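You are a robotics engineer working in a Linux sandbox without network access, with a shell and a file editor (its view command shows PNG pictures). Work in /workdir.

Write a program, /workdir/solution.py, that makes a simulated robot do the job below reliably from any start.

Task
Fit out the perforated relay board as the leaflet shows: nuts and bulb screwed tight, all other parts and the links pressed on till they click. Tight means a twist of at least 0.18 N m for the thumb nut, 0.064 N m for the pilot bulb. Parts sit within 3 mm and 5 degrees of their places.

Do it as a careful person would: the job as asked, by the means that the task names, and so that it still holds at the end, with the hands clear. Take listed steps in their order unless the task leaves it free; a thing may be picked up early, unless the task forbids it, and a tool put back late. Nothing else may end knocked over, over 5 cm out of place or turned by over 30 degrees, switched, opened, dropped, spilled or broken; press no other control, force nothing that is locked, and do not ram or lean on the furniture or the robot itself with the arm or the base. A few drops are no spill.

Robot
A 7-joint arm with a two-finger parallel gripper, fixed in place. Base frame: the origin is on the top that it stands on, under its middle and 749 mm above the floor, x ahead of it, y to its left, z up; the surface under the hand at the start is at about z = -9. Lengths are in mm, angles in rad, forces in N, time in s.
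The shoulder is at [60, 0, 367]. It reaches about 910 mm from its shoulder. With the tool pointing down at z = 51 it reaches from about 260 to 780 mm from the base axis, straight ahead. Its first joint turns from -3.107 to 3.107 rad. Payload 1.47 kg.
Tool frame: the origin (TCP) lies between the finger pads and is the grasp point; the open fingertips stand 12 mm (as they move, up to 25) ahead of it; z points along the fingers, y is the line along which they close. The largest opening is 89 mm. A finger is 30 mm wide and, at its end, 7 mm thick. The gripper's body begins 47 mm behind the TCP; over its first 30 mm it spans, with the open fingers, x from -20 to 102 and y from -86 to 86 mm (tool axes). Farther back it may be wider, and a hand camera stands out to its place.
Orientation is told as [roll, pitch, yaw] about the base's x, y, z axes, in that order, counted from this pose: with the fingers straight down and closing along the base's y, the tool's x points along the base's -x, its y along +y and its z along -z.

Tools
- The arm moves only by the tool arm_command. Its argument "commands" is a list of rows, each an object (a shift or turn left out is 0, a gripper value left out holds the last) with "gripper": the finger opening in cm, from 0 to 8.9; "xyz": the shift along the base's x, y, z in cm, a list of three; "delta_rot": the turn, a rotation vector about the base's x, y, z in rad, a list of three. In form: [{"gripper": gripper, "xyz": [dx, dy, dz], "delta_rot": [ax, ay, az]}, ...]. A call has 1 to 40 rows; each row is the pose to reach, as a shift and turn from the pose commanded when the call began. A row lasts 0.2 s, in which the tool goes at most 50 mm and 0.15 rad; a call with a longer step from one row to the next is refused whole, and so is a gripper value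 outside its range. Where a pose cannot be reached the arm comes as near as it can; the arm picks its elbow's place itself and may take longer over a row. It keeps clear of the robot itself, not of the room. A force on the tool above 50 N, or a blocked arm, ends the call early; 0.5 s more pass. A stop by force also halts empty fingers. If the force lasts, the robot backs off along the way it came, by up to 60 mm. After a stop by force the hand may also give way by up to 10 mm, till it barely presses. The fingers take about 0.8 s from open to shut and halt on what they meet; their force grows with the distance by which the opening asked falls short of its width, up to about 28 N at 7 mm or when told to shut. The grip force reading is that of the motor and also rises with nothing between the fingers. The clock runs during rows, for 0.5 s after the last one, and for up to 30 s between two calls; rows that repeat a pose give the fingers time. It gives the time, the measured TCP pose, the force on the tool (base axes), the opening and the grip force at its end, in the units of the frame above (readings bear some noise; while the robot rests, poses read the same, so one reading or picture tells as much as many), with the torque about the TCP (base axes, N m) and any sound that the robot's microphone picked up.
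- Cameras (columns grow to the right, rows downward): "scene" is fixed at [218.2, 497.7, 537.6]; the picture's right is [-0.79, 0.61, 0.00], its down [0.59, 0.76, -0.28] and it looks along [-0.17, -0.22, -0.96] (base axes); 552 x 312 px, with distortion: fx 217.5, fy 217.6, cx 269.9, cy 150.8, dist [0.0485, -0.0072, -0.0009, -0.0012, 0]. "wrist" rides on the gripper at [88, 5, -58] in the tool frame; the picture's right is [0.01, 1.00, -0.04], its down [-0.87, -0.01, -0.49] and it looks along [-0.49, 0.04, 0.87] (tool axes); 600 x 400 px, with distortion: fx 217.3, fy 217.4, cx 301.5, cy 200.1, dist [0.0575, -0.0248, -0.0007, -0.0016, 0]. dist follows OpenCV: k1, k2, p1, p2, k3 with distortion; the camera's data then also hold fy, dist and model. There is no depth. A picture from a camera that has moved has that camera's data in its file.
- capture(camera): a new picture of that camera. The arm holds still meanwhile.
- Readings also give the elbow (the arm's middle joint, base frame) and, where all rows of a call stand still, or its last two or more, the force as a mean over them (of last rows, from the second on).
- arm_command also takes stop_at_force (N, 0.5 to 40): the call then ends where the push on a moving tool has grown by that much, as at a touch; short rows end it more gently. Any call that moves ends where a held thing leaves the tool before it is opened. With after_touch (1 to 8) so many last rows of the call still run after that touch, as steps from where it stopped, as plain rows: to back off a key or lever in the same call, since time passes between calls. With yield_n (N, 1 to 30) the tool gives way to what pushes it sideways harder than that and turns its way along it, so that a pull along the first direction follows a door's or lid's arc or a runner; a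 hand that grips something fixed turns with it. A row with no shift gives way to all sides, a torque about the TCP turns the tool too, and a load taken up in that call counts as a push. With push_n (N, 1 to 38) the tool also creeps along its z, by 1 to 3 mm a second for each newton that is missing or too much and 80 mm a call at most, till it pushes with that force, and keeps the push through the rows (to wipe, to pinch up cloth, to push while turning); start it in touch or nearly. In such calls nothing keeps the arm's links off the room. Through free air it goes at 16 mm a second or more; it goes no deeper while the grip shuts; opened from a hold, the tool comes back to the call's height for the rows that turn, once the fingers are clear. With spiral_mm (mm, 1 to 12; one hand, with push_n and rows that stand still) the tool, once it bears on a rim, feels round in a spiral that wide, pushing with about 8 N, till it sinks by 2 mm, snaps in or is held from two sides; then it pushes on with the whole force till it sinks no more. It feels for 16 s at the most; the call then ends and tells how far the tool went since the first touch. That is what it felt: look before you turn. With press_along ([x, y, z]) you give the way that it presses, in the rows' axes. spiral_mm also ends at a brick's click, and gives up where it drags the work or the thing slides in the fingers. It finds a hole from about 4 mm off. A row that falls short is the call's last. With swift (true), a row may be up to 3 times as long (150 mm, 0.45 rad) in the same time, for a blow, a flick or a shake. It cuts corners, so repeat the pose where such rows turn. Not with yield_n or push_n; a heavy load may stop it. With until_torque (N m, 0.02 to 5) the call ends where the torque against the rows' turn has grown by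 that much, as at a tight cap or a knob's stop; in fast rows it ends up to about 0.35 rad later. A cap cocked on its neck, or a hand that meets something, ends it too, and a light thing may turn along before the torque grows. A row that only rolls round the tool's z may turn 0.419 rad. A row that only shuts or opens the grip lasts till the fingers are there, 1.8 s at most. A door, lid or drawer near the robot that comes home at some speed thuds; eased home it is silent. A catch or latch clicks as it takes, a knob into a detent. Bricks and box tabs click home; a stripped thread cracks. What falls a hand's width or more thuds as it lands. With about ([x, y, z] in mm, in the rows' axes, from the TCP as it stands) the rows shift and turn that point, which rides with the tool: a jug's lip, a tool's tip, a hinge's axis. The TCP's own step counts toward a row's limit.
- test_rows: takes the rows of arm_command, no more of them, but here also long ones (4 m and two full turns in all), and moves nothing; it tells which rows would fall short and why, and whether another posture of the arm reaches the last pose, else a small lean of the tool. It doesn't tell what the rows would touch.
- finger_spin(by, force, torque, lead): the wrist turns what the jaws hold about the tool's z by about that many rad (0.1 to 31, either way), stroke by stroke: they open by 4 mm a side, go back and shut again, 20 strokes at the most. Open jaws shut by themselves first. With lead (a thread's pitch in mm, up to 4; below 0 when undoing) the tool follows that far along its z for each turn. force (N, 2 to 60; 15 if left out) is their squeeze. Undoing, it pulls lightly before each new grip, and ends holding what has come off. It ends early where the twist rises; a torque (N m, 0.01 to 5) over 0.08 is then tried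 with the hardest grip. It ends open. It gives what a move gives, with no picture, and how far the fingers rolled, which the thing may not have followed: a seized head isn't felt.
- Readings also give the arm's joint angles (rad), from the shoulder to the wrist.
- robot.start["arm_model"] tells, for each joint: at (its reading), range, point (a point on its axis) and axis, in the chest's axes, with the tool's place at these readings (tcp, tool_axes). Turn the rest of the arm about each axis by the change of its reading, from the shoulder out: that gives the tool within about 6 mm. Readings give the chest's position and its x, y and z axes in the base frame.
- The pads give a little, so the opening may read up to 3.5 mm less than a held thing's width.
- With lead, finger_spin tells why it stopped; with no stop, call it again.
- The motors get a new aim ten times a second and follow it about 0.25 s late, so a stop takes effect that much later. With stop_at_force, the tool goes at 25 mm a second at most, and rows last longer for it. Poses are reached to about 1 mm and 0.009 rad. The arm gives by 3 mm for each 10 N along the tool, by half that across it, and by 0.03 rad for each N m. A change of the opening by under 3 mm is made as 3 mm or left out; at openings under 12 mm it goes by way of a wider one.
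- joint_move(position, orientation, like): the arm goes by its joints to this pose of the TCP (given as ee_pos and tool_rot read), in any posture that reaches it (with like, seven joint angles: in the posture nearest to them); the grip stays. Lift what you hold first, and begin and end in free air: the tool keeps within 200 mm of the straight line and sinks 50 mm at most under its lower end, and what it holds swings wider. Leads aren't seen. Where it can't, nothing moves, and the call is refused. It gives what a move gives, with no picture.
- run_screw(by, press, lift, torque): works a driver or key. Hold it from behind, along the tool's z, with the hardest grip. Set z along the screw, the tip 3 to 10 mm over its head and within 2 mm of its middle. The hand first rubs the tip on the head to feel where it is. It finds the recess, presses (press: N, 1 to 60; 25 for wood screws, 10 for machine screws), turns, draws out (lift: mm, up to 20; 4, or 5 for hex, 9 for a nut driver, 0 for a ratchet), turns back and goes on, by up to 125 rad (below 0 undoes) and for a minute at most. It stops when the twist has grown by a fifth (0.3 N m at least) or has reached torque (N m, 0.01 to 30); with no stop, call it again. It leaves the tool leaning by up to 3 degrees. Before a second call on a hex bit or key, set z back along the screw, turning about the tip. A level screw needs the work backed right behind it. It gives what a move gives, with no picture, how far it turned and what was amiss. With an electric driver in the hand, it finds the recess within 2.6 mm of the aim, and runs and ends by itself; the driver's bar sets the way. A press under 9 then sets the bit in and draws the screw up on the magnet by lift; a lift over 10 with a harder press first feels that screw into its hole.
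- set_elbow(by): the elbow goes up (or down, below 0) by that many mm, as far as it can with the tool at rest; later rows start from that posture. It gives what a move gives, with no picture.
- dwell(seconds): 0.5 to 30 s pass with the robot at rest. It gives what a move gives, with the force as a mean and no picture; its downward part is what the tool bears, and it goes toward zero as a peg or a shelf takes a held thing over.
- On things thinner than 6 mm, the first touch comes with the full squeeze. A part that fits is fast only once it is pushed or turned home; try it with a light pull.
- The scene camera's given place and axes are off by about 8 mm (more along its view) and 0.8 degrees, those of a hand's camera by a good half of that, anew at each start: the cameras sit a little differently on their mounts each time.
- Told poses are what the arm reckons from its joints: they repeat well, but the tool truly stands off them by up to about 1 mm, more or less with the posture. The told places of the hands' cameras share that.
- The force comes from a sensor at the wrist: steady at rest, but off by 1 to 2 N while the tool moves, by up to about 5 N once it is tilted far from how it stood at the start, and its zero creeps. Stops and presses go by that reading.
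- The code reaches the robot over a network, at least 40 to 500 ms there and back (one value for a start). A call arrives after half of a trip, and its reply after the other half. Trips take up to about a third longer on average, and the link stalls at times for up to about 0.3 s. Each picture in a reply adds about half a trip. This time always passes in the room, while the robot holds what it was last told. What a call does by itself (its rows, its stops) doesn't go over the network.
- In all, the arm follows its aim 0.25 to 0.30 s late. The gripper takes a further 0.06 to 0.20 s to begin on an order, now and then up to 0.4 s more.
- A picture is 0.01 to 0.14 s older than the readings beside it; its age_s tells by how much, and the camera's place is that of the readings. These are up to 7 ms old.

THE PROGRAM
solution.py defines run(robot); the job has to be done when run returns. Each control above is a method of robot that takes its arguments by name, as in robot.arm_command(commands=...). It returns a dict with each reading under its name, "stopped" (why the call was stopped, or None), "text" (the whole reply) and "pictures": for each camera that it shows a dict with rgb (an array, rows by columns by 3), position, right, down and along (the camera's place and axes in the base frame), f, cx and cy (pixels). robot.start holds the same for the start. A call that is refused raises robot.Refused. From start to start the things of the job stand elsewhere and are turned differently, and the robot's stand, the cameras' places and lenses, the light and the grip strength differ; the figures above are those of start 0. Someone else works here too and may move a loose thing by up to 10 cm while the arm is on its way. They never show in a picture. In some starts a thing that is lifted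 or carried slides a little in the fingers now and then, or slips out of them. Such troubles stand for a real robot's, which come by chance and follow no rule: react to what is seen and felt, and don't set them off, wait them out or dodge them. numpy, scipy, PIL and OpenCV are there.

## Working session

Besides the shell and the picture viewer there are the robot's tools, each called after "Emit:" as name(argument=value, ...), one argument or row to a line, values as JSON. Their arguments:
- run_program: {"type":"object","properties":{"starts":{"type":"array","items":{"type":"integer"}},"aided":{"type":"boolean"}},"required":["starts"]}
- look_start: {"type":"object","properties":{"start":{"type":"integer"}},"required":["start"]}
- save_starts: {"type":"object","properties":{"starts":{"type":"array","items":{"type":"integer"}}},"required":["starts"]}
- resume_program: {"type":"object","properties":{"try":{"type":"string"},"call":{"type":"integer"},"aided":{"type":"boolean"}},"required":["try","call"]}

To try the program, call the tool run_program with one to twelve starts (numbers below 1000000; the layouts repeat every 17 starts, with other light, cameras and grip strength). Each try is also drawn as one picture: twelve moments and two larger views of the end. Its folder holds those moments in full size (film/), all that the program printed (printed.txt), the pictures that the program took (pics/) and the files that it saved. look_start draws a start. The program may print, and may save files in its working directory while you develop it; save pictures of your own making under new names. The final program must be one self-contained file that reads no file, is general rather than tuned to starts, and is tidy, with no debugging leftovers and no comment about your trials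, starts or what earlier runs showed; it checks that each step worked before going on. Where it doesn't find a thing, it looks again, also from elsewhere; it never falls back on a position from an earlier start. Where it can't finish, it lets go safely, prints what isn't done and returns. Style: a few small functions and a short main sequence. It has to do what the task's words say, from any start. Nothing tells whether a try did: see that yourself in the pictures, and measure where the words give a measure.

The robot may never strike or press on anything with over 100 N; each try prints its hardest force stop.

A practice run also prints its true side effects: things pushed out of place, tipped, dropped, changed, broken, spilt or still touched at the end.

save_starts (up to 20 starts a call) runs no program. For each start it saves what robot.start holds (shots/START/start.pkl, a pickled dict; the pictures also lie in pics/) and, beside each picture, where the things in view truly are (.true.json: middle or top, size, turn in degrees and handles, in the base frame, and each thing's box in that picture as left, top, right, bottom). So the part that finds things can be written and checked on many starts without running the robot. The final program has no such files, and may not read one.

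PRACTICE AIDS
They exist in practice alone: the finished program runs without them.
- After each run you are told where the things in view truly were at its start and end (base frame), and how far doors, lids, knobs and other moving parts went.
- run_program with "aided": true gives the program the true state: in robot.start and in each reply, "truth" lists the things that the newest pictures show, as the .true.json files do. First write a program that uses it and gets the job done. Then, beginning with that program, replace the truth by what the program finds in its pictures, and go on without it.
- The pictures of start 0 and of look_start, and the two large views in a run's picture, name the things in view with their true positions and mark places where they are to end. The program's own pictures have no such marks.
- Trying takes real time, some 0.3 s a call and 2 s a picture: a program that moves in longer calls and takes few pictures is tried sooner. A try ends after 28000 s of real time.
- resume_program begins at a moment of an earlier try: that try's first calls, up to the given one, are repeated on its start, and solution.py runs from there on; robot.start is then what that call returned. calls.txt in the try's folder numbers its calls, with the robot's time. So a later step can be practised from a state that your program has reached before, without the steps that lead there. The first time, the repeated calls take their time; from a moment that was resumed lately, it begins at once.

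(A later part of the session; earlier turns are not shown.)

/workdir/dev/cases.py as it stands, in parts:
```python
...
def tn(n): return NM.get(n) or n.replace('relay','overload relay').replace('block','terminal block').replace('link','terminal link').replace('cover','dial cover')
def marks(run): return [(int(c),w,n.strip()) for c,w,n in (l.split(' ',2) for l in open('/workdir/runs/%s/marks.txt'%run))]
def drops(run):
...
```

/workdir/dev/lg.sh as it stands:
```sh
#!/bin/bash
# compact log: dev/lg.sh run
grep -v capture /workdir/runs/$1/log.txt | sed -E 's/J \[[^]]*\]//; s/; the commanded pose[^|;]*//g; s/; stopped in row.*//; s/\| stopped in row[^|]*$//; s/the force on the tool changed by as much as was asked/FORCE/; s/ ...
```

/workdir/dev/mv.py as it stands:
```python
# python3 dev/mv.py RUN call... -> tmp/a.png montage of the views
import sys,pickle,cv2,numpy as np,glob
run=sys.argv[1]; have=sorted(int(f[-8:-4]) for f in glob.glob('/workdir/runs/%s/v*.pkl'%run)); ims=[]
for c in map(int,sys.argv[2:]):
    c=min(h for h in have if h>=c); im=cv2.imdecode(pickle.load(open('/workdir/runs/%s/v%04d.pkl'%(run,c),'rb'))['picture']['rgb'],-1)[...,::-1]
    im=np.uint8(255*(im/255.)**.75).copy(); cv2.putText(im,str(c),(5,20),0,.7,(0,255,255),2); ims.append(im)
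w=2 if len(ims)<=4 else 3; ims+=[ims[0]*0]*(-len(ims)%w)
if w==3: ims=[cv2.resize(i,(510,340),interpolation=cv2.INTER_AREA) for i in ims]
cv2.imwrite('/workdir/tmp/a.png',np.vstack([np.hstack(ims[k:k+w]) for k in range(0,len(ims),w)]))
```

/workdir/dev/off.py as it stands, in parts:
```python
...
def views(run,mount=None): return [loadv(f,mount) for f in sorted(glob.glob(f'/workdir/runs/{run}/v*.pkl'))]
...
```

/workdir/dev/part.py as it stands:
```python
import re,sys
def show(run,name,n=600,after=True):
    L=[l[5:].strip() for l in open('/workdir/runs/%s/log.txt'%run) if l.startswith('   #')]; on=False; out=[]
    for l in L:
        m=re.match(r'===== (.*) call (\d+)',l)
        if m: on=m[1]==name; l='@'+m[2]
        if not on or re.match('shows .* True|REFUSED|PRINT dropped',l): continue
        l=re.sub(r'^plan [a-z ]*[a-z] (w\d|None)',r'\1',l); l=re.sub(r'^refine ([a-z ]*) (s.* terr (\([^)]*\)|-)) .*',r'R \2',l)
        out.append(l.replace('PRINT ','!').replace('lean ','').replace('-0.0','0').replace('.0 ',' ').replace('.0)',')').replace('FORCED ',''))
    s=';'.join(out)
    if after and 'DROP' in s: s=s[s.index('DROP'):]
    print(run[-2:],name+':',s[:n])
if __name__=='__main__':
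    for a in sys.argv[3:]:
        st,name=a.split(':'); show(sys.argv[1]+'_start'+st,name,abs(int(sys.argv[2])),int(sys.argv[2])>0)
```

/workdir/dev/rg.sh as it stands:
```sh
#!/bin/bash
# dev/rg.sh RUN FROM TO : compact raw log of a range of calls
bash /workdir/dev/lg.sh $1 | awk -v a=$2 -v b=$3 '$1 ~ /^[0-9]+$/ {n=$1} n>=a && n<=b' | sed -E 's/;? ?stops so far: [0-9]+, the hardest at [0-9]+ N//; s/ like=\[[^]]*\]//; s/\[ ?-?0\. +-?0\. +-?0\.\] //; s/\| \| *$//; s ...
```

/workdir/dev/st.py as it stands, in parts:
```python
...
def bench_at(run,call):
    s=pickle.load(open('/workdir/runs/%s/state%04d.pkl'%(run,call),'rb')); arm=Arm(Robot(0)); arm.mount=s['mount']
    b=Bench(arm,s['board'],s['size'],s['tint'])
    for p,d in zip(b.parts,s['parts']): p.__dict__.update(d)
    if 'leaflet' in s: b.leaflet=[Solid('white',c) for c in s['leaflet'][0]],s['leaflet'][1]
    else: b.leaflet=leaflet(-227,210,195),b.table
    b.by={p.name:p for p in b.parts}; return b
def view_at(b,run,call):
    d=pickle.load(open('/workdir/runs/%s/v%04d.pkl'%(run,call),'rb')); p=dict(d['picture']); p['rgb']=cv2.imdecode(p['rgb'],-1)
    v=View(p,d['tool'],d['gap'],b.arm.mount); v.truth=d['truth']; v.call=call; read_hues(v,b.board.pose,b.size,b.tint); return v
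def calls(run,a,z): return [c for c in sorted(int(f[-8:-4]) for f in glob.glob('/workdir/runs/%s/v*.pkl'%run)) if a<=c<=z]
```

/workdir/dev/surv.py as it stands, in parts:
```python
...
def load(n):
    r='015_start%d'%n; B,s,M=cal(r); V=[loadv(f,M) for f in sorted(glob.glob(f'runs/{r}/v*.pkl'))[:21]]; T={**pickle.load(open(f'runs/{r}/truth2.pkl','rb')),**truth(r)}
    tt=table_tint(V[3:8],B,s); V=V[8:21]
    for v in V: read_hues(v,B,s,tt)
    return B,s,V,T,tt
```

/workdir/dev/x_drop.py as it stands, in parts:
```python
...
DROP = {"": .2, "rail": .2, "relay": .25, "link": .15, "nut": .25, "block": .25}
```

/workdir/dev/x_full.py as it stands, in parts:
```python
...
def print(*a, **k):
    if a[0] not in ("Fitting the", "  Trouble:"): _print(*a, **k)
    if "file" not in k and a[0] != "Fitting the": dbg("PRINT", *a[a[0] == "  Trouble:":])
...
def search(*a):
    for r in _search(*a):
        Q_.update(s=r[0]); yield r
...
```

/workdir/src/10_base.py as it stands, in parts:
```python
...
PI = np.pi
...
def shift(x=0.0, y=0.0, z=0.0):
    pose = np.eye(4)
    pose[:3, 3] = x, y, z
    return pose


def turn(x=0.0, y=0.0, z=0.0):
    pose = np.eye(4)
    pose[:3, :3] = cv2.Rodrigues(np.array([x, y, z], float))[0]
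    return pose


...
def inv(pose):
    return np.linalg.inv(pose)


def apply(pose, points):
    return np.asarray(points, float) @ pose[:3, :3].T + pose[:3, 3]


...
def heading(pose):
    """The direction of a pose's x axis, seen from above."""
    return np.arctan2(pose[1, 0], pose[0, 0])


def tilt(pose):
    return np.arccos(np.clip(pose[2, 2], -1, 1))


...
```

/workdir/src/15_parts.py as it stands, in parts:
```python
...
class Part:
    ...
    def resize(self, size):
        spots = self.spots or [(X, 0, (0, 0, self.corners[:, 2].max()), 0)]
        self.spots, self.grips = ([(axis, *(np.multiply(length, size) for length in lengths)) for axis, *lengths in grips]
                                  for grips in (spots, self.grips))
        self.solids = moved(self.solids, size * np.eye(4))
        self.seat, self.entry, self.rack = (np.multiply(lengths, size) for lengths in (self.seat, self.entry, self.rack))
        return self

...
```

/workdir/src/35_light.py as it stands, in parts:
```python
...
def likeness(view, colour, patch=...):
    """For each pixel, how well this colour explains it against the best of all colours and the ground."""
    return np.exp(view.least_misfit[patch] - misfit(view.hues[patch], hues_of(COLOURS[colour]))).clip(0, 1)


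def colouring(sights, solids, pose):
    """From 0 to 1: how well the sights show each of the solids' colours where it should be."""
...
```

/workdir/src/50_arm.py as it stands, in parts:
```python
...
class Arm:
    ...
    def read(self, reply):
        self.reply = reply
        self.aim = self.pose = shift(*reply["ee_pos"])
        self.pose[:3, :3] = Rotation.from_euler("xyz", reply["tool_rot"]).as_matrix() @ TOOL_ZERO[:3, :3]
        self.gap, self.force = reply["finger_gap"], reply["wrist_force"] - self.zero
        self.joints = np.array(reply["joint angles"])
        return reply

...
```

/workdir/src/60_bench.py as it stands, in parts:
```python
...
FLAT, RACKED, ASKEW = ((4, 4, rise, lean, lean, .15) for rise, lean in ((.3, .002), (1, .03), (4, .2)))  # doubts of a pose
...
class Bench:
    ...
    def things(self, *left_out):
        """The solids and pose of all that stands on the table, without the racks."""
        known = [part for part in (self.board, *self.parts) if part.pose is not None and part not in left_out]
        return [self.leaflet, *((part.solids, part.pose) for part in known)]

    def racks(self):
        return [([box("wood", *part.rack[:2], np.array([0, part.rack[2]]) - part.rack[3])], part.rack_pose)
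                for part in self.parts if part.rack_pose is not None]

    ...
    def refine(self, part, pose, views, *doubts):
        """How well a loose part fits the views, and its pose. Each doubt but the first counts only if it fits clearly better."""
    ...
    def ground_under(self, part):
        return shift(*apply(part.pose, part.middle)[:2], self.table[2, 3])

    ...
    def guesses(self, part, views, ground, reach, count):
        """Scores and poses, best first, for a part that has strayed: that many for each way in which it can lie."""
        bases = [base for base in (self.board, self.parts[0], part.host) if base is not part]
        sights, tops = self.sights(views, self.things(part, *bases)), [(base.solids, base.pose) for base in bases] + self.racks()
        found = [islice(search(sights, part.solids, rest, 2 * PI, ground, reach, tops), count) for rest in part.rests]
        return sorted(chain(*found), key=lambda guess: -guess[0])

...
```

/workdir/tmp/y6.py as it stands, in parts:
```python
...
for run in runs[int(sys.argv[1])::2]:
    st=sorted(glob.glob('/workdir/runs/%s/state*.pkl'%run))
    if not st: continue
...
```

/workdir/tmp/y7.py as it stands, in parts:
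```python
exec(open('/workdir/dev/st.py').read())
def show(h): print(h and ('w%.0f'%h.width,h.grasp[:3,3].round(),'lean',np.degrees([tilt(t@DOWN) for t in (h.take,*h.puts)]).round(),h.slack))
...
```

```bash
cd /workdir && python3 dev/part.py 026 3500 "124:fuse base"
```

```text
24 fuse base: DROP (-317 -8 75);X q0.12 t90 -;EVENT passed its limit at 59 832;!the arm did not get there (the force on the tool passed its limit at 59 N (the readings are from after the stop); the commanded pose is now the measured one);X q0.08 t180 -;X q0.01 t90 -;X q0.30 t101 -;@848;w27 35 66 o24 s2.5;shows fuse base False q0.11 d4.9 -;!it has moved;shows switch False q03 d3.8 (-6.7 15.9 -0.1 -7.1 0);R s0.38 q05 d2.2 terr (9.8 7.6 -0.7 -83.9 0);X q0.17 t171 (10.4 6 -0.3 178.3 0);X q0.18 t165 (1.1 -0.9 6.8 -4.3 0);X q0.15 t168 (-1 11.7 3.1 -90.9 0);X q0.16 t148 (2.4 9.7 -0.3 81.3 0);NOTFOUND switch;X q0.21 t144 (-1.6 11.8 -0.2 -103.8 0);X q0.13 t168 (14.7 -4.3 5.2 -12.8 0);X q0.26 t177 (13.8 4.3 5.8 -92.7 0);X q0.18 t152 (5.6 9.7 2.5 82.7 0);NOTFOUND switch;X q0.19 t90 -;X q0.10 t98 -;X q0.08 t87 -;X q0.17 t82 -;NOTFOUND fuse base;X q0.15 t7 -;X q0.17 t176 -;X q0.10 t90 -;X q0.22 t90 -;NOTFOUND fuse base;!it is not to be found;shows switch False q05 d3.2 (17.8 6 -0.7 -81.9 0);X q0.29 t7 (2.9 -0.1 0.3 176.4 0);X q0.14 t155 (10.3 -3.7 2.4 -171.3 0);X q0.36 t10 (2.2 0.4 -1.8 175.5 0);X q0.12 t150 (6.1 7.2 -1.9 -92.4 0);X q0.09 t170 -;X q0.01 t180 -;X q0.01 t75 -;X q0.08 t8 -;NOTFOUND fuse base;X q0.03 t15 -;X q0.05 t0 -;X q0.29 t91 -;X q0.09 t180 -;@1238;None;None;None;None;None;w30 0 0 o25 s7.0;shows fuse base False q00 d3 -;!it has moved;shows switch False q0.07 d1.3 (2.2 0.4 -1.8 175.5 0);X q0.16 t161 (-17.1 -21.1 5.4 71.2 0);X q0.14 t0 (2.2 2.9 -0.3 -1.4 0);X q0.09 t87 (-0.8 9.5 -9.4 151.7 0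);X q0.21 t89 (-21 -25 -8.1 -9.1 0);NOTFOUND switch;X q0.22 t86 (-10.5 -29.6 -10.4 -15.8 0);X q0.35 t146 (-18 -11 -5.3 -11.6 0);X q0.03 t0 (-193 131.8 -16.9 -120.2 0);X q0.16 t106 (-19.1 -6.4 -6.9 -5.6 0);X q0.02 t95 -;X q0.25 t171 -;X q0.06 t171 -;X q0.23 t91 -;NOTFOUND fuse base;X q0.14 t174 -;X q0.35 t167 -;X q0.19 t177 -;X q0.21 t91 -;@1459;w60 6 6 o5 s7.0;shows fuse base False q-0.20 d2.5 -;!it has moved;shows switch False q0.09 d1.4 (-18 -11 -5.3 -11.6 0);X q0.10 t96 (2.8 -8.6 -6.2 160.3 0);X q0.06 t180 (-1.6 -18.9 0.4 -118.8 0);X q0.15 t162 (-13.9 -7.2 6.3 -84.4 0);X q0.21 t146 (-18.6 -10.3 -6.6 -11.4 0);NOTFOUND switch;X q0.12 t90 (0.1 -14.4 -6.4 50.4 0);X q0.22 t156 (-14.4 -9.3 4.3 103 0);X q0.04 t134 (1.9 -16.1 1.2 61.4 0);X q0.25 t148 (-18.4 -10.5 -7.4 -11.6 0);NOTFOUND switch;X q0.08 t12 -;X q0.02 t15 -;X q0.26 t171 -;X q0.16 t170 -;NOTFOUND fuse base;X q0.01 t175 -;X q0.29 t166 -;X q0.34 t171 -;X q0.16 t170 -;@1679;None;None;None;None;None;None;w60 0 0 o3 s2.5;shows fuse base False q-0.70 d7.8 -;!it has moved;shows switch False q0.10 d1.2 (-18 -11 -5.3 -11.6 0);X q0.11 t16 (-21.6 11.5 2.1 171.8 0);X q0.29 t140 (-8.4 -18.5 7.7 -17.4 0);X q0.05 t80 (-0.6 17.5 -4 17.9 0);X q0.25 t149 (-18.5 -10.4 -7.1 -11.7 0);X q0.11 t172 -;X q0.22 t95 -;X q0.08 t17 -;X q0.31 t171 -;@1754;None;None;None;None;None;None;w47 0 0 o11 s2.5;shows fuse base False q0.21 d6.6 -;!it has moved;shows switch False q0.12 d5.1 (-9.3 -19.5 7.7 -18.4 0);X q0.26 t150 (-16.7 -10.3 -1.6 171.5 0);X q0.12 t100 (-15.5 -3.9 -5.4 161.8 0);X q0.04 t80 (0.5 16.4 -3.6 16 0);X q0.22 t140 (-9.1 -21 8.7 -16.4 0);NOTFOUND switch;X q0.16 t171 (-10.4 5.6 5 176 0);X q0.16 t150 (-14.9 -8 -1.9 -12.5 0);X q0.04 t10 (-195.1 126.8 -15.1 -118.7 0);X q0.22 t140 (-9.3 -21 8.9 -16.9 0);NOTFOUND switch;X q0.14 t171 -;X q0.17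 t9 -;X q0.19 t170 -;X q0.23 t171 -;NOTFOUND fuse base;X q0.03 t180 -;X q0.13 t9 -;X q0.20 t173 -;X q0.20 t171 -;NOTFOUND fuse base;!it is not to be found;R s0.78 q0.68 d1.4 terr (-0.3 0.3 0
```

```bash
cd /workdir && bash dev/rg.sh 026_start124 812 836 260 | cut -c1-300; tail -25 runs/026_start124/printed.txt
```

```text
812 joint_m [284.23 20.59 66.91] [-0. 0. 2.87] -> [284.4 21.0 66.7] [-0.002 0.002 2.871] F [0.3 0.0 0.2] [-0.01 0.04 0.0] g 27.6 28.1 
813 n3 [ 0.7 -12.1 0.2] [-0. 0. 0.01] g4.16 -> [284.4 8.5 66.6] [0.0 0.002 2.887] F [0.3 0.2 0.5] [-0.04 0.05 -0.01] g 41.6 0.1 
 # FORCED DROP (-317.0 -8.0 75.0)
 # PRINT dropped
814 n1 [-0. 0. -0.] g0.0 -> [284.5 8.5 66.6] [0.0 0.002 2.885] F [0.2 0.0 0.5] [-0.02 0.03 -0.01] g 0.0 21.4 
815 n5 [ 0. 0. 40.] -> [285.0 8.6 107.2] [0.0 0.002 2.885] F [0.1 0.0 0.7] [-0.01 0.01 -0.01] g 0.0 20.7 
816 joint_m [295.69 53. 141.91] [0. 0. 2.37] -> [295.9 53.0 141.4] [0.0 0.005 2.368] F [0.1 0.1 0.5] [-0.02 0.01 -0.01] g 0.0 21.0 
 # shows switch True q0.49 d1.6 (-0.9 1.1 -0.1 0.9 0.0)
 # shows lampholder True q0.78 d0.3 -
818 joint_m [314.12 -40.53 140.65] [ 0.02 0.02 -2.32] -> [314.4 -40.9 140.6] [0.019 0.021 -2.314] F [0.3 0.3 0.6] [-0.05 0.05 -0.01] g 0.0 21.0 
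820 joint_m [273.15 109.89 141.91] [0. 0. 2.62] -> [273.1 110.0 141.6] [-0.002 0.001 2.626] F [0.4 -0.2 0.4] [0.02 0.05 -0.01] g 0.0 20.7 
822 joint_m [298.65 -37.39 141.91] [ 0. -0. -2.3] -> [298.8 -37.4 141.6] [-0.003 0.004 -2.307] F [0.0 0.1 0.2] [-0.02 0.0 -0.01] g 0.0 20.8 
824 joint_m [300.23 -8.56 141.91] [0. 0. 2.11] -> [300.5 -9.0 141.5] [0.002 -0.002 2.107] F [0.1 -0.1 0.5] [0.01 0.01 -0.01] g 0.0 21.0 
826 joint_m [282.26 26.97 95.92] [0. 0. 1.4] -> [281.8 27.1 95.4] [0.004 0.002 1.397] F [0.2 -0.3 0.4] [0.03 0.02 0.0] g 0.0 21.3 
828 joint_m [277.38 -25.08 95.92] [ 0. -0. 3.03] -> [277.2 -24.8 95.8] [-0.002 0.002 3.024] F [0.3 0.1 0.4] [-0.02 0.04 -0.01] g 0.0 21.4 
830 joint_m [283.87 -2.21 95.92] [ 0. -0. -1.29] -> [283.9 -2.0 95.6] [0.0 0.0 -1.285] F [0.3 0.2 0.3] [-0.03 0.04 -0.01] g 0.0 21.1 
 # X q0.12 t90 -
832 joint_m [283.75 -7.76 58.99] [ 0. -0. -1.31] -> [282.9 -7.6 60.8] [-0.01 0.004 -1.307] F [0.0 0.0 2.0] [0.01 0.04 -0.01] g 0.0 20.9 | the force on the tool passed its limit at 59 N | ; stopped: the force on the tool passed its limit at 59 N (the readings a
 # EVENT passed its limit at 59 832
 # PRINT the arm did not get there (the force on the tool passed its limit at 59 N 
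833 joint_m [277.73 -29.62 58.99] [0. 0. 3.01] -> [277.5 -29.7 59.1] [-0.002 -0.001 3.007] F [0.2 0.0 0.5] [-0.01 0.02 -0.01] g 0.0 20.9 
835 joint_m [282.86 21.45 58.99] [0. 0. 1.37] -> [283.0 21.6 59.0] [-0.002 0.002 1.373] F [0.2 0.1 0.2] [-0.01 0.03 0.0] g 0.0 21.0 
 # X q0.08 t180 -
Not done: fuse base, fuse carrier
```

```bash
cd /workdir && python3 dev/mv.py 026_start124 812 818 824 830 836 846
```

```text
(no output)
```

View /workdir/tmp/a.png

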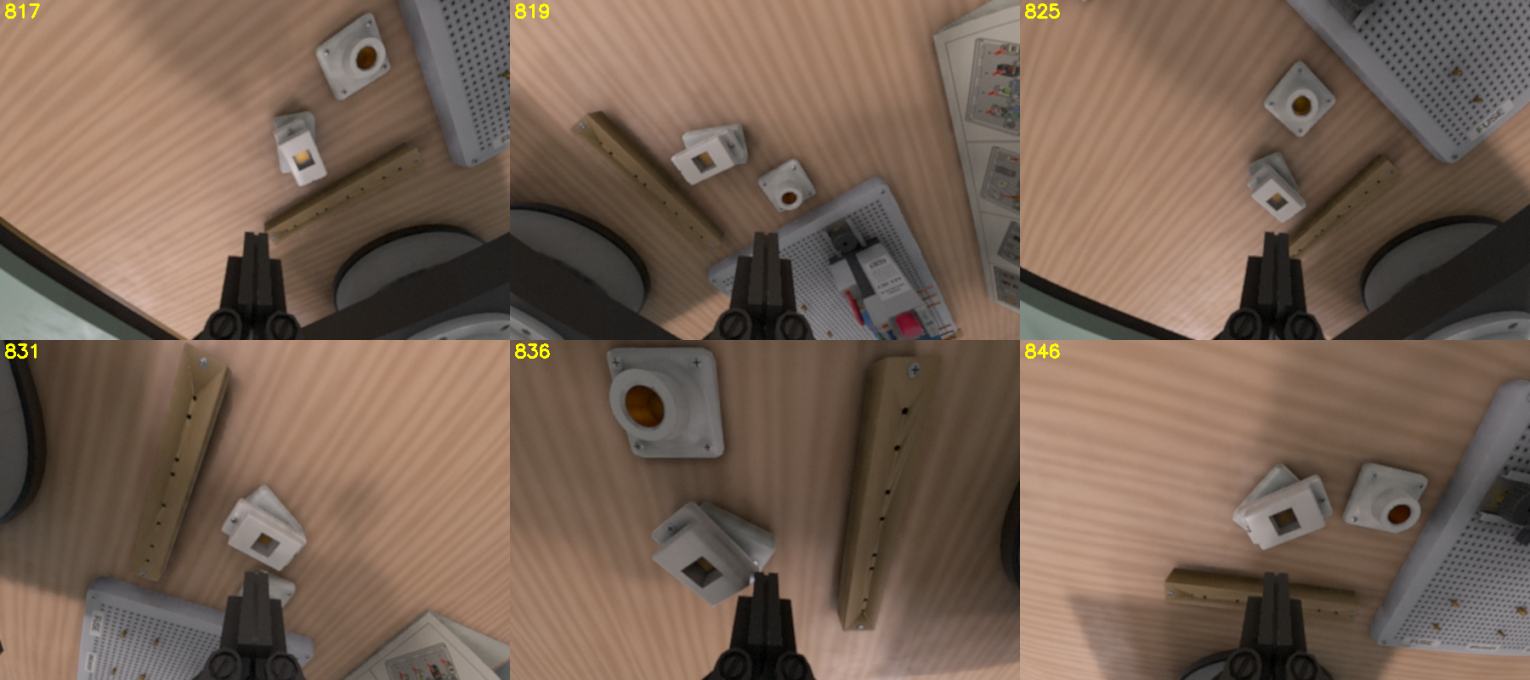

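```bash
cd /workdir; python3 dev/part.py 026 1500 "125:fuse carrier" "128:grey relay" "129:bulb" "130:grey block"
```

```text
25 fuse carrier: DROP (75 39 129);seated fuse base q0.69 off (0.2 0.1 0.6) terr -;X q0.33 t175 (-193.7 88.4 27.3 -1.6 160);X q0.24 t37 (-197.5 25.3 17.4 4.9 160);X q0.37 t162 (-191.1 25.7 27.4 -2.7 160);X q0.05 t2 -;@1553;None;None;None;None;None;None;None;w33 12 12 o11 s7.0;EVENT left the tool 1560;!it is not in the fingers as it should be;seated fuse base q0.68 off (0.3 0.2 0.5) terr -;X q0.12 t0 (-196.2 119.4 23.1 2.1 160);X q0.22 t0 (-199.4 -61 20.3 1 160);X q0.29 t180 (-367.7 -20 4.2 -89.8 160);X q0.41 t172 (-192.5 25.4 29.6 0.9 160);@1606;None;None;None;None;None;None;None;None;w32 18 18 o8 s7.0;EVENT left the tool 1613;!it is not in the fingers as it should be;seated fuse base q0.67 off (0.3 0.3 0.6) terr -;X q0.29 t171 (-195.1 89.8 27 -0.8 160);X q0.30 t0 (-199.9 -57.8 20.1 1.7 160);X q0.30 t2 (-364.9 -18.8 6.6 -67.9 160);X q0.34 t172 (-192.7 25.4 29.7 1.2 160);@1658;w32 12 12 o9 s7.0;EVENT left the tool 1665;!it is not in the fingers as it should be;seated fuse base q0.68 off (0.3 0.3 0.9) terr -;X q0.22 t169 (-194.9 91 27.8 2.2 160);X q0.19 t89 (-204.2 -60 18.6 -86.8 160);X q0.38 t171 (-367.9 -18.7 5.9 -86.5 160);X q0.30 t172 (-192.5 25.1 29.8 1.2 160);@1710;None;None;None;None;None;None;w19 63 36 o13 s7.0;!it is not in the fingers as it should be;seated fuse base q0.68 off (0.2 0.3 0.7) terr -;X q0.55 t97 (-380.9 -67.4 5.7 15 160);@1745;None;w35 67 30 o19 s7.0;!it is not in the fingers as it should be;seated fuse base q0.68 off (0.3 0.3 0.7) terr -;X q0.30 t82 (-384.2 -26.4 0 86.3 
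28 grey relay: DROP (-143 93 157);seated rail q0.52 off (0.8 -0.3 -1.3) terr (0 0 0.2 -0.5 0);shows blue relay False q-0.19 d3 (-10.7 4.6 -0.7 16.1 0);R s0.63 q0.63 d0.6 terr (0.3 0.2 -0.7 0.1 0);X q0.75 t90 (0.7 0.5 -0.5 -1.2 90);@338;None;None;None;None;None;None;None;None;R s0.57 q0.68 d1.3 terr (0.1 0.2 -0.5 0.1 0);w45 0 0 o0 s7.0;SETDOWN;t -7.9 (-0.3 0.1) o1;!there is no way to hold it;seated rail q0.47 off (0.7 -0.5 0.1) terr (0 0.3 0.2 -0.5 0);X q0.61 t90 (0.3 0.8 -0.4 -0.7 90);@394;None;None;None;None;None;None;None;None;!there is no way to hold it;seated rail q0.46 off (0.8 -0.3 -0.3) terr (0 0.1 0.2 -0.5 0);X q0.52 t90 (0.4 0.5 -0.6 -0.7 90);@424;None;None;None;None;None;None;None;None;!there is no way to hold it;seated rail q0.46 off (0.6 -0.3 -0.1) terr (0.2 0 0.2 -0.4 0);X q0.44 t90 (0.4 0.7 -0.4 -1.2 90);X q0.50 t90 (0.6 0.6 -0.4 -0.6 90);X q0.02 t84 (-34.1 23 4 -59.1 90);X q0.47 t90 (0.4 0.5 -0.5 -0.6 90);@474;None;None;None;None;None;None;None;None;!there is no way to hold it;seated rail q0.46 off (0.6 -0.3 -0.3) terr (0.2 0.1 0.2 -0.5 0);X q0.38 t90 (0.2 0.5 -0.5 -1.3 90);X q0.42 t90 (0.4 0.6 -0.5 -0.7 90);X q0.01 t130 (-28.7 38.3 -13.7 -99.4 90);X q0.40 t90 (0.5 0.7 -0.6 -0.6 90);@525;None;None;None;None;None;None;None;None;!there is no way to hold it;seated rail q0.46 off (0.6 -0.3 -0.1) terr (0.2 0.1 0.2 -0.5 0);X q0.32 t90 (0.3 0.6 -0.7 -1 90);X q0.36 t90 (0.5 0.6 -0.4 -1.1 90);X q0.02 t164 (-46.4 23.1 -5.8 -171.6 90);X q0.34 t90 (0.4 0.6 -0.3 -0.8 90);@576;None;None;No
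29 bulb: DROP (245 20 79);seated lampholder q0.56 off (0.2 0.5 0) terr -;X q0.04 t0 -;X q0.03 t0 -;X q0.03 t3 -;X q0.04 t0 -;NOTFOUND bulb;X q0.05 t0 -;X q0.04 t0 -;X q0.02 t0 -;X q0.04 t0 -;NOTFOUND bulb;!it is not to be found;seated lampholder q0.57 off (0.2 0.5 0.3) terr -;X q0.05 t0 -;X q0.04 t7 -;X q0.03 t2 -;X q0.04 t0 -;NOTFOUND bulb;X q0.05 t0 -;X q0.04 t0 -;X q0.03 t0 -;X q0.04 t0 -;NOTFOUND bulb;!it is not to be found;seated lampholder q0.57 off (0.1 0.4 0) terr -;X q0.05 t0 -;X q0.03 t78 -;X q0.03 t2 -;X q0.04 t0 -;NOTFOUND bulb;X q0.05 t0 -;X q0.04 t0 -;X q0.03 t0 -;X q0.04 t0 -;NOTFOUND bulb;!it is not to be found;seated lampholder q0.58 off (0.1 0.4 0) terr -;X q0.05 t0 -;X q0.05 t0 -;X q0.02 t78 -;X q0.04 t0 -;NOTFOUND bulb;X q0.05 t0 -;X q0.05 t0 -;X q0.02 t0 -;X q0.04 t1 -;NOTFOUND bulb;!it is not to be found;seated lampholder q0.56 off (0.1 0.4 0.4) terr -;X q0.05 t0 -;X q0.03 t2 -;X q0.03 t3 -;X q0.04 t0 -;NOTFOUND bulb;X q0.05 t0 -;X q0.05 t0 -;X q0.03 t66 -;X q0.05 t0 -;NOTFOUND bulb;!it is not to be found;seated lampholder q0.58 off (0.2 0.3 0) terr -;X q0.05 t0 -;X q0.03 t3 -;X q0.04 t0 -;X q0.04 t0 -;NOTFOUND bulb;X q0.05 t0 -;X q0.05 t0 -;X q0.02 t0 -;X q0.04 t1 -;NOTFOUND bulb;!it is not to be found;seated lampholder q0.55 off (0.1 0.3 0.3) terr -;X q0.05 t0 -;X q0.03 t0 -;X q0.03 t2 -;X q0.04 t0 -;NOTFOUND bulb;X q0.05 t0 -;X q0.04 t0 -;X q0.05 t0 -;X q0.04 t0 -;NOTFOUND bulb;!it is not to be found;seated fuse base q0.55 off (-0.1 -0.1 1) terr (0.3 0.3 0.3 -
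30 grey block: DROP (100 48 92);X q0.09 t180 (44.1 -29.6 -8.3 -1.4 90);X q0.17 t0 (3.3 -1.7 -6.7 55.6 90);X q0.21 t9 (0.6 1.1 -4.5 -38.2 90);X q0.11 t8 (20.7 -15.6 15.3 -72.7 90);NOTFOUND grey block;X q0.11 t175 (-68.5 -25.2 13.2 -87 90);X q0.08 t90 (61.1 -17.6 7.6 28.8 90);X q0.18 t4 (-11.3 -5.7 -6.8 87.3 90);X q0.17 t0 (-4 5.3 -6.1 46.9 90);NOTFOUND grey block;!it is not to be found;X q0.18 t173 (53.3 -14.5 -6 0.6 90);X q0.14 t14 (3.7 -6.1 -4.9 -19 90);X q0.04 t116 (5.8 -26.2 -10.2 21.3 90);X q0.18 t0 (-4 5.4 -6 47.1 90);NOTFOUND grey block;X q0.10 t172 (-76.1 -50.2 5.3 -88.9 90);X q0.14 t0 (5.9 -2.3 -13.1 20.8 90);X q0.08 t117 (-2.9 -24.9 -11.9 -8.5 90);X q0.12 t0 (-2.6 7 -6.2 42.6 90);NOTFOUND grey block;!it is not to be found;X q0.12 t13 (3.7 -6.1 -5.4 -18.9 90);X q0.20 t6 (37.6 -29.5 -6 -0.9 90);X q0.28 t0 (7.7 -2.4 -6.9 -85.8 90);X q0.25 t8 (-1.4 4.5 -6 57.1 90);@626;w48 0 0 o0 s7.0;shows grey block False q0.07 d1.1 (7.7 -2.4 -6.9 -85.8 90);!it has moved;X q0.12 t171 (71.8 -12.5 -9.8 -82.8 90);X q0.09 t90 (1.5 -18.3 5.1 51.7 90);X q0.15 t6 (-1.8 -21.7 -14.8 0.9 90);X q0.17 t3 (8.6 -6.6 -2.4 85.3 90);NOTFOUND grey block;X q0.14 t89 (3 -17.7 10.8 74 90);X q0.09 t164 (-74.7 38.7 9.1 -87.7 90);X q0.15 t0 (47.8 -15.2 -7.3 1 90);X q0.18 t3 (8.6 -6.6 -2.4 85.4 90);NOTFOUND grey block;!it is not to be found;X q0.13 t0 (54.5 -10.3 -8.5 4.1 90);X q0.09 t7 (0.4 -6.7 -9 -37.3 90);X q0.15 t6 (-2 -22 -14.6 1.1 90);X q0.18 t2 (8.6 -6.5 -2.4 85.6 90);NOTFOUND grey block;X q0.14 t89 (2.9 -17.7 11 78.
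```

```bash
cd /workdir && for s in 125 128 129 130; do grep -n -B2 "FORCED DROP" runs/026_start$s/log.txt | grep -E "DROP|n3" | cut -c1-60 | tr '\n' ' '; echo; done; cat > tmp/m2.py <<'E'
import sys,pickle,cv2,numpy as np,glob
ims=[]
for a in sys.argv[1:]:
    run,cs=a.split(':'); have=sorted(int(f[-8:-4]) for f in glob.glob('/workdir/runs/%s/v*.pkl'%run))
    for c in map(int,cs.split(',')):
        c=min(h for h in have if h>=c); im=cv2.imdecode(pickle.load(open('/workdir/runs/%s/v%04d.pkl'%(run,c),'rb'))['picture']['rgb'],-1)[...,::-1]
        im=np.uint8(255*(im/255.)**.75).copy(); cv2.putText(im,run[-3:]+' '+str(c),(5,20),0,.7,(0,255,255),2); ims.append(im)
w=2 if len(ims)<=4 else 3; ims+=[ims[0]*0]*(-len(ims)%w)
if w==3: ims=[cv2.resize(i,(510,340),interpolation=cv2.INTER_AREA) for i in ims]
cv2.imwrite('/workdir/tmp/a.png',np.vstack([np.hstack(ims[k:k+w]) for k in range(0,len(ims),w)]))
E
```

```text
315-251 811 760.9 arm_com n3 [ -8.8 -10.6 0. ] [ 0. -0. -0.2 316:   # FORCED DROP (-194.0 71.0 167.0) 578-475 1222 1207.8 arm_com n3 [16.2 22.3 3.1] [0. 0. 0.01]  579:   # FORCED DROP (195.0 -85.0 77.0) 714-587 1382 1408.6 arm_com n3 [ 7.2 17.3 0. ] [-0. 0. 0.03] 715:   # FORCED DROP (367.0 -13.0 78.0) 1064-874 1860 1899.5 arm_com n3 [ 2.7 -18.5 7.3] [-0. -0. 0. 1065:   # FORCED DROP (-219.0 93.0 79.0) 1297-1066 2218 2245.9 arm_com n3 [ 2.6 -23.2 26.9] [ 0.01 -0 1299:   # FORCED DROP (-72.0 1.0 153.0) 1815-1506 2913 3056.6 arm_com n3 [-4.7 19.9 18.6] [ 0. -0. 0 1816:   # FORCED DROP (75.0 39.0 129.0) 
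120-92 505 200.2 arm_com n3 [ 8.3 18. -5.6] [ 0. -0.01 -0.13 121:   # FORCED DROP (164.0 29.0 79.0) 369-301 969 900.3 arm_com n3 [-20.8 -10.4 -30.9] [0.01 0.01  370:   # FORCED DROP (-143.0 93.0 157.0) 1148-907 2853 2526.8 arm_com n3 [ 10.4 -22.7 0.2] [ 0. -0. - 1149:   # FORCED DROP (-222.0 10.0 98.0) 
441-356 965 841.7 arm_com n3 [ 3.6 14.6 -0.4] [-0. 0. -0.] g 442:   # FORCED DROP (268.0 10.0 105.0) 630-512 1193 1098.0 arm_com n3 [16.7 20.5 0.9] [-0. -0. -0.] 631:   # FORCED DROP (304.0 -32.0 57.0) 924-750 1555 1463.2 arm_com n3 [ 8.3 -15.8 -0.4] [-0. 0. -0. 925:   # FORCED DROP (-237.0 -80.0 116.0) 1664-1346 2732 2464.3 arm_com n3 [-10.5 17.1 -0.6] [-0. 0. 0 1665:   # FORCED DROP (245.0 20.0 79.0) 
467-375 1125 1121.7 arm_com n3 [ 1.8 23.8 -0.1] [-0. -0. 0.0 468:   # FORCED DROP (100.0 48.0 92.0) 2178-1853 4918 4730.7 arm_com n3 [ 6.7 -18.6 -0.6] [ 0.01 -0 2179:   # FORCED DROP (-196.0 -30.0 102.0) 2581-2191 5442 5431.0 arm_com n3 [ -2.8 -23.6 -0.7] [ 0.01 - 2582:   # FORCED DROP (-73.0 -43.0 96.0) 
```

```bash
cd /workdir && python3 tmp/m2.py 026_start125:1515,1519 026_start128:327 026_start129:1357,1361 026_start130:391; ls runs/026_start129/film | tail -4
```

```text
08_2150s.png
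09_2652s.png
10_3259s.png
11_3859s.png
```

View /workdir/tmp/a.png

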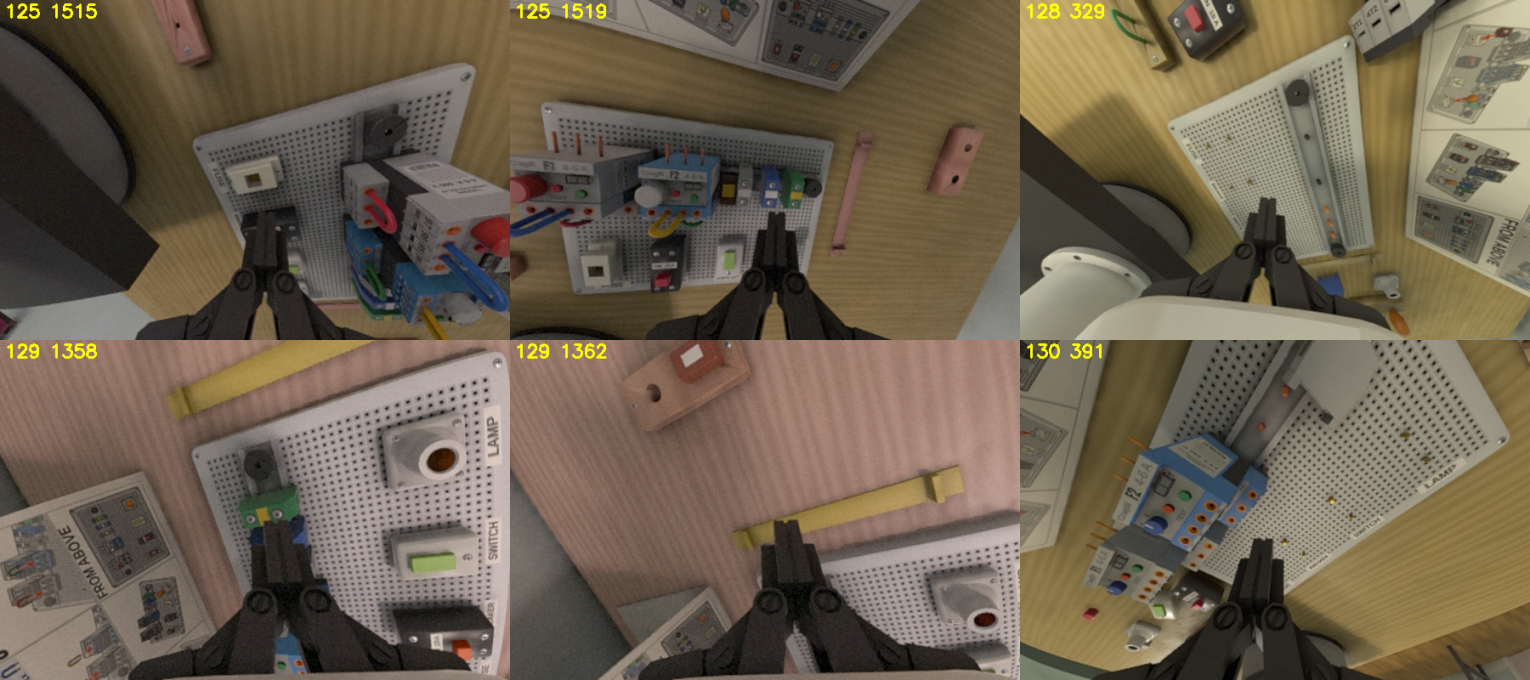

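```bash
cd /workdir; cat > tmp/z1.py <<'E'
import re,glob
for f in sorted(glob.glob('/workdir/runs/0*_start*/log.txt')):
    run=f.split('/')[3]
    if run[:3]<'017': continue
    name='';out=[];forced=False;prev=''
    for l in open(f):
        m=re.search(r'===== (.*) call (\d+)',l)
        if m: name=m[1];forced=False
        if 'FORCED DROP' in l: forced=True
        if not l.startswith('   #') and 'left the tool' in l and not forced:
            m=re.search(r'-> \[(\S+) (\S+) (\S+)\]',l); out.append('%s(%s z%s)'%(name,l.split()[2][:3],m and m[3].split('.')[0]))
    if out: print(run,' '.join(out)[:200])
E
python3 tmp/z1.py; ls runs | grep -E "^0(17|18|19|2)" | cut -c1-3 | uniq -c | tr '\n' ' '
```

```text
017_start46 lampholder(161 z85)
018_start34 bulb(182 z44)
018_start46 green block(901 z81) lampholder(158 z33) lampholder(174 z55) lampholder(176 z55)
019_start53 rail(157 z130) left nut(787 z129) left nut(787 z129)
019_start54 bulb(178 z57)
019_start55 green link(133 z77)
019_start56 lampholder(180 z44) bulb(203 z51)
019_start57 blue link(116 z73)
019_start60 bulb(171 z46)
019_start64 bulb(180 z46) bulb(185 z58)
019_start66 blue block(883 z126) breaker(199 z126)
022_start68 left nut(304 z146) red cover(361 z24) red cover(424 z140) bulb(873 z44)
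022_start70 rail(166 z117) bulb(365 z43)
022_start71 bulb(372 z59)
022_start72 blue block(162 z106)
022_start74 green block(180 z131) red cover(247 z54)
022_start75 bulb(627 z61)
022_start78 blue relay(216 z96)
022_start81 switch(431 z45) switch(473 z49) switch(474 z45) switch(476 z56) switch(477 z47) switch(478 z47) bulb(549 z45)
022_start83 bulb(661 z46)
022_start84 breaker(935 z187)
023_start101 lampholder(183 z43)
023_start85 red link(154 z105) fuse carrier(241 z58)
023_start86 red cover(123 z72)
023_start87 grey block(799 z64) white cover(115 z53)
023_start88 left nut(281 z71) left nut(339 z66) left nut(400 z64) left nut(462 z75) left nut(520 z67) left nut(575 z65) bulb(242 z58)
023_start90 lampholder(179 z44)
023_start92 bulb(221 z58)
024_start102 bulb(201 z58)
024_start104 bulb(193 z43) bulb(197 z43)
024_start105 rail(172 z58)
024_start107 lampholder(221 z44) bulb(245 z44)
024_start108 fuse base(161 z60) lampholder(193 z59)
025_start114 lampholder(198 z70)
025_start115 green link(165 z75) bulb(258 z57)
025_start116 bulb(200 z46)
025_start119 left nut(246 z70)
025_start121 bulb(201 z43)
026_start122 bulb(213 z52)
026_start123 breaker(277 z68)
026_start124 lampholder(495 z44)
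026_start125 fuse carrier(317 z38) fuse carrier(329 z40) fuse carrier(340 z39)
026_start130 blue relay(936 z108)
026_start131 blue block(102 z69) breaker(232 z77)
      4 017       3 018      12 019       1 020       1 021      12 022      12 023      10 024      10 025      10 026 
```

```bash
cd /workdir && export OMP_NUM_THREADS=1 OPENBLAS_NUM_THREADS=1; cat > tmp/z2.py <<'E'
exec(open('/workdir/dev/st.py').read())
run='026_start130'
print(open('/workdir/runs/%s/marks.txt'%run).read()[:330].replace('\n',' | '))
st=sorted(int(f[-8:-4]) for f in glob.glob('/workdir/runs/%s/state*.pkl'%run)); print([s for s in st if 370<s<430], calls(run,376,420))
E
python3 tmp/z2.py; grep -n "def _examine" -A14 dev/hook.py | head -40
```

```text
83 fetch rail | 120 fetch left nut | 177 fetch right nut | 242 fetch grey relay | 286 fetch blue relay | 310 seek4 blue relay | 310 examine blue relay | 316 fetch blue relay | 360 fetch grey block | 385 seek4 grey block | 385 examine grey block | 395 examine grey block | 401 examine grey block | 407 examine grey block | 457 seek19 grey block | 457 examine gr
[385, 395, 401, 407] [379, 381, 383, 385, 387, 391, 395, 397, 399, 401, 403, 405, 407, 410, 412, 414, 418, 420]
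```

```bash
cd /workdir && export OMP_NUM_THREADS=1 OPENBLAS_NUM_THREADS=1; cat > tmp/z2.py <<'E'
exec(open('/workdir/dev/st.py').read())
run='026_start130'
b=bench_at(run,395); p=b.by['grey block']; views=[view_at(b,run,c) for c in (397,399,401)]
print([t for t in views[0].truth if 'grey' in str(t) and 'block' in str(t)])
gs=b.guesses(p,views,b.ground_under(p),(25,25),2)
ims=[np.uint8(255*(v.rgb[...,::-1]/255.)**.75).copy() for v in views]
for k,(s,pose) in enumerate(gs):
    q,f=b.refine(p,pose,views,FLAT,ASKEW); print('%.2f t%d q%.2f t%d'%(s,np.degrees(tilt(pose)),q,np.degrees(tilt(f))),apply(inv(b.board.pose)@pose,p.middle),apply(inv(b.board.pose)@f,p.middle),np.degrees(heading(inv(b.board.pose)@f@turn(z=PI/2))).round())
ims+=[cv2.cvtColor(np.uint8(255*likeness(v,'slate')),8) for v in views]
ims=[cv2.resize(i,(510,340),interpolation=cv2.INTER_AREA) for i in ims]
cv2.imwrite('/workdir/tmp/a.png',np.vstack([np.hstack(ims[k:k+3]) for k in (0,3)]))
E
python3 tmp/z2.py
```

```text
[{'name': 'grey terminal block', 'centre': [336.0, -394.0, 27.0], 'size': [15.0, 48.0, 45.0], 'yaw': 3.0, 'tilt': 90, 'foot_top_z': [11.0, 42.0]}]
0.71 t180 q0.10 t175 [105.85  57.21  20.4 ] [99.61 62.14 23.65] -3.0
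0.70 t115 q0.05 t115 [101.85  57.3   25.73] [99.77 60.8  25.55] 166.0
0.68 t90 q0.00 t89 [105.85  57.2   26.07] [103.27  58.83  25.64] -124.0
0.67 t90 q0.06 t89 [89.57 45.61  8.53] [91.17 46.96  8.26] 162.0
0.66 t0 q0.00 t0 [109.11  27.11  26.37] [108.82  25.24  26.61] 32.0
0.66 t0 q0.11 t12 [81.76 53.79 27.25] [76.72 60.67 31.42] -174.0
0.62 t179 q0.01 t179 [73.81 55.99 22.36] [73.04 59.05 22.06] -159.0
0.60 t90 q0.02 t89 [69.91 60.09 25.91] [68.67 60.38 25.78] -131.0
0.54 t115 q0.01 t115 [118.91  18.87  23.36] [119.47  19.35  23.04] -107.0
0.52 t90 q0.00 t89 [118.87  16.89   7.53] [118.59  12.58   7.38] -160.0
```

View /workdir/tmp/a.png

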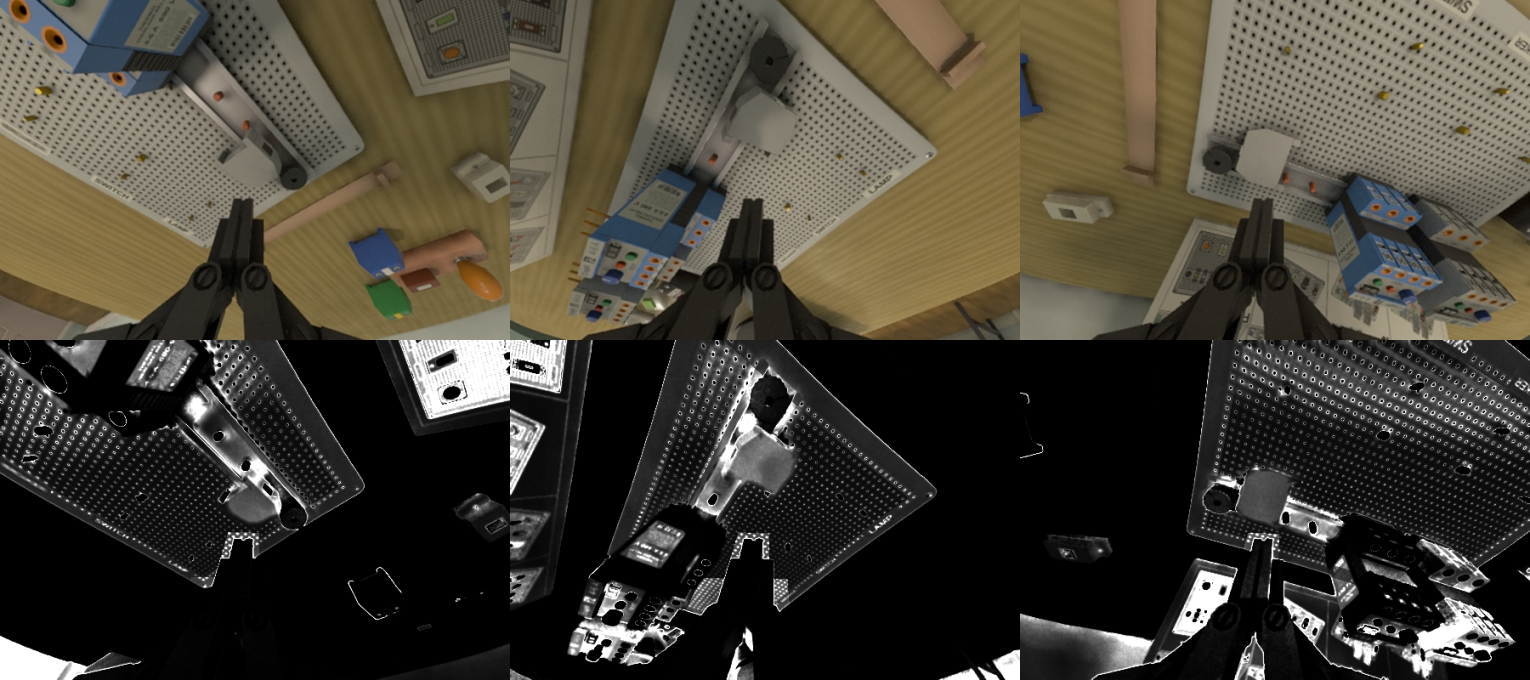

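```bash
cd /workdir && export OMP_NUM_THREADS=1 OPENBLAS_NUM_THREADS=1; cat > tmp/z3.py <<'E'
exec(open('/workdir/dev/st.py').read())
run='026_start130'
b=bench_at(run,395); p=b.by['grey block']; views=[view_at(b,run,c) for c in (397,399,401)]
print(apply(inv(b.board.pose),[336,-394,27]),[round(np.degrees(tilt(r))) for r in p.rests],[round(r[2,3]+r[2,:3]@p.middle) for r in p.rests])
rest=min(p.rests,key=lambda r:apply(r,p.middle)[2]); t=time.time()
sights=b.sights(views,b.things(p)+b.racks())
for yaw in range(0,360,30):
    pose=shift(336,-394,27-7.7)@turn(z=np.radians(yaw))@rest
    q,f=b.refine(p,pose,views,FLAT,ASKEW); print(yaw,'q%.2f c%.2f t%d'%(q,colouring(sights,p.solids,f),np.degrees(tilt(f))),apply(inv(b.board.pose)@f,p.middle),np.degrees(np.arctan2(f[1,2],f[0,2])).round())
print(time.time()-t)
E
python3 tmp/z3.py
```

```text
[96.87 33.03 15.86] [0, 90, 90, 116, 180] [26, 8, 24, 23, 18]
0 q0.13 c0.46 t89 [95.35 31.43 15.41] -176.0
30 q0.13 c0.45 t89 [96.36 31.86 15.51] -150.0
60 q0.05 c0.44 t89 [96.97 33.69 15.6 ] -118.0
90 q0.39 c0.40 t87 [100.79  32.51  16.26] -88.0
120 q0.13 c0.37 t90 [100.82  31.05  18.79] -81.0
150 q0.08 c0.40 t89 [96.57 33.59 15.64] -30.0
180 q0.14 c0.36 t73 [96.23 37.04 17.17] -8.0
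210 q-0.03 c0.36 t89 [96.9  32.65 15.82] 25.0
240 q0.01 c0.36 t89 [97.23 29.52 15.86] 65.0
270 q0.11 c0.37 t92 [98.93 30.98 14.28] 97.0
300 q0.04 c0.40 t90 [97.17 33.68 15.57] 115.0
330 q-0.00 c0.44 t89 [95.45 33.61 15.24] 142.0
12.258167266845703
```

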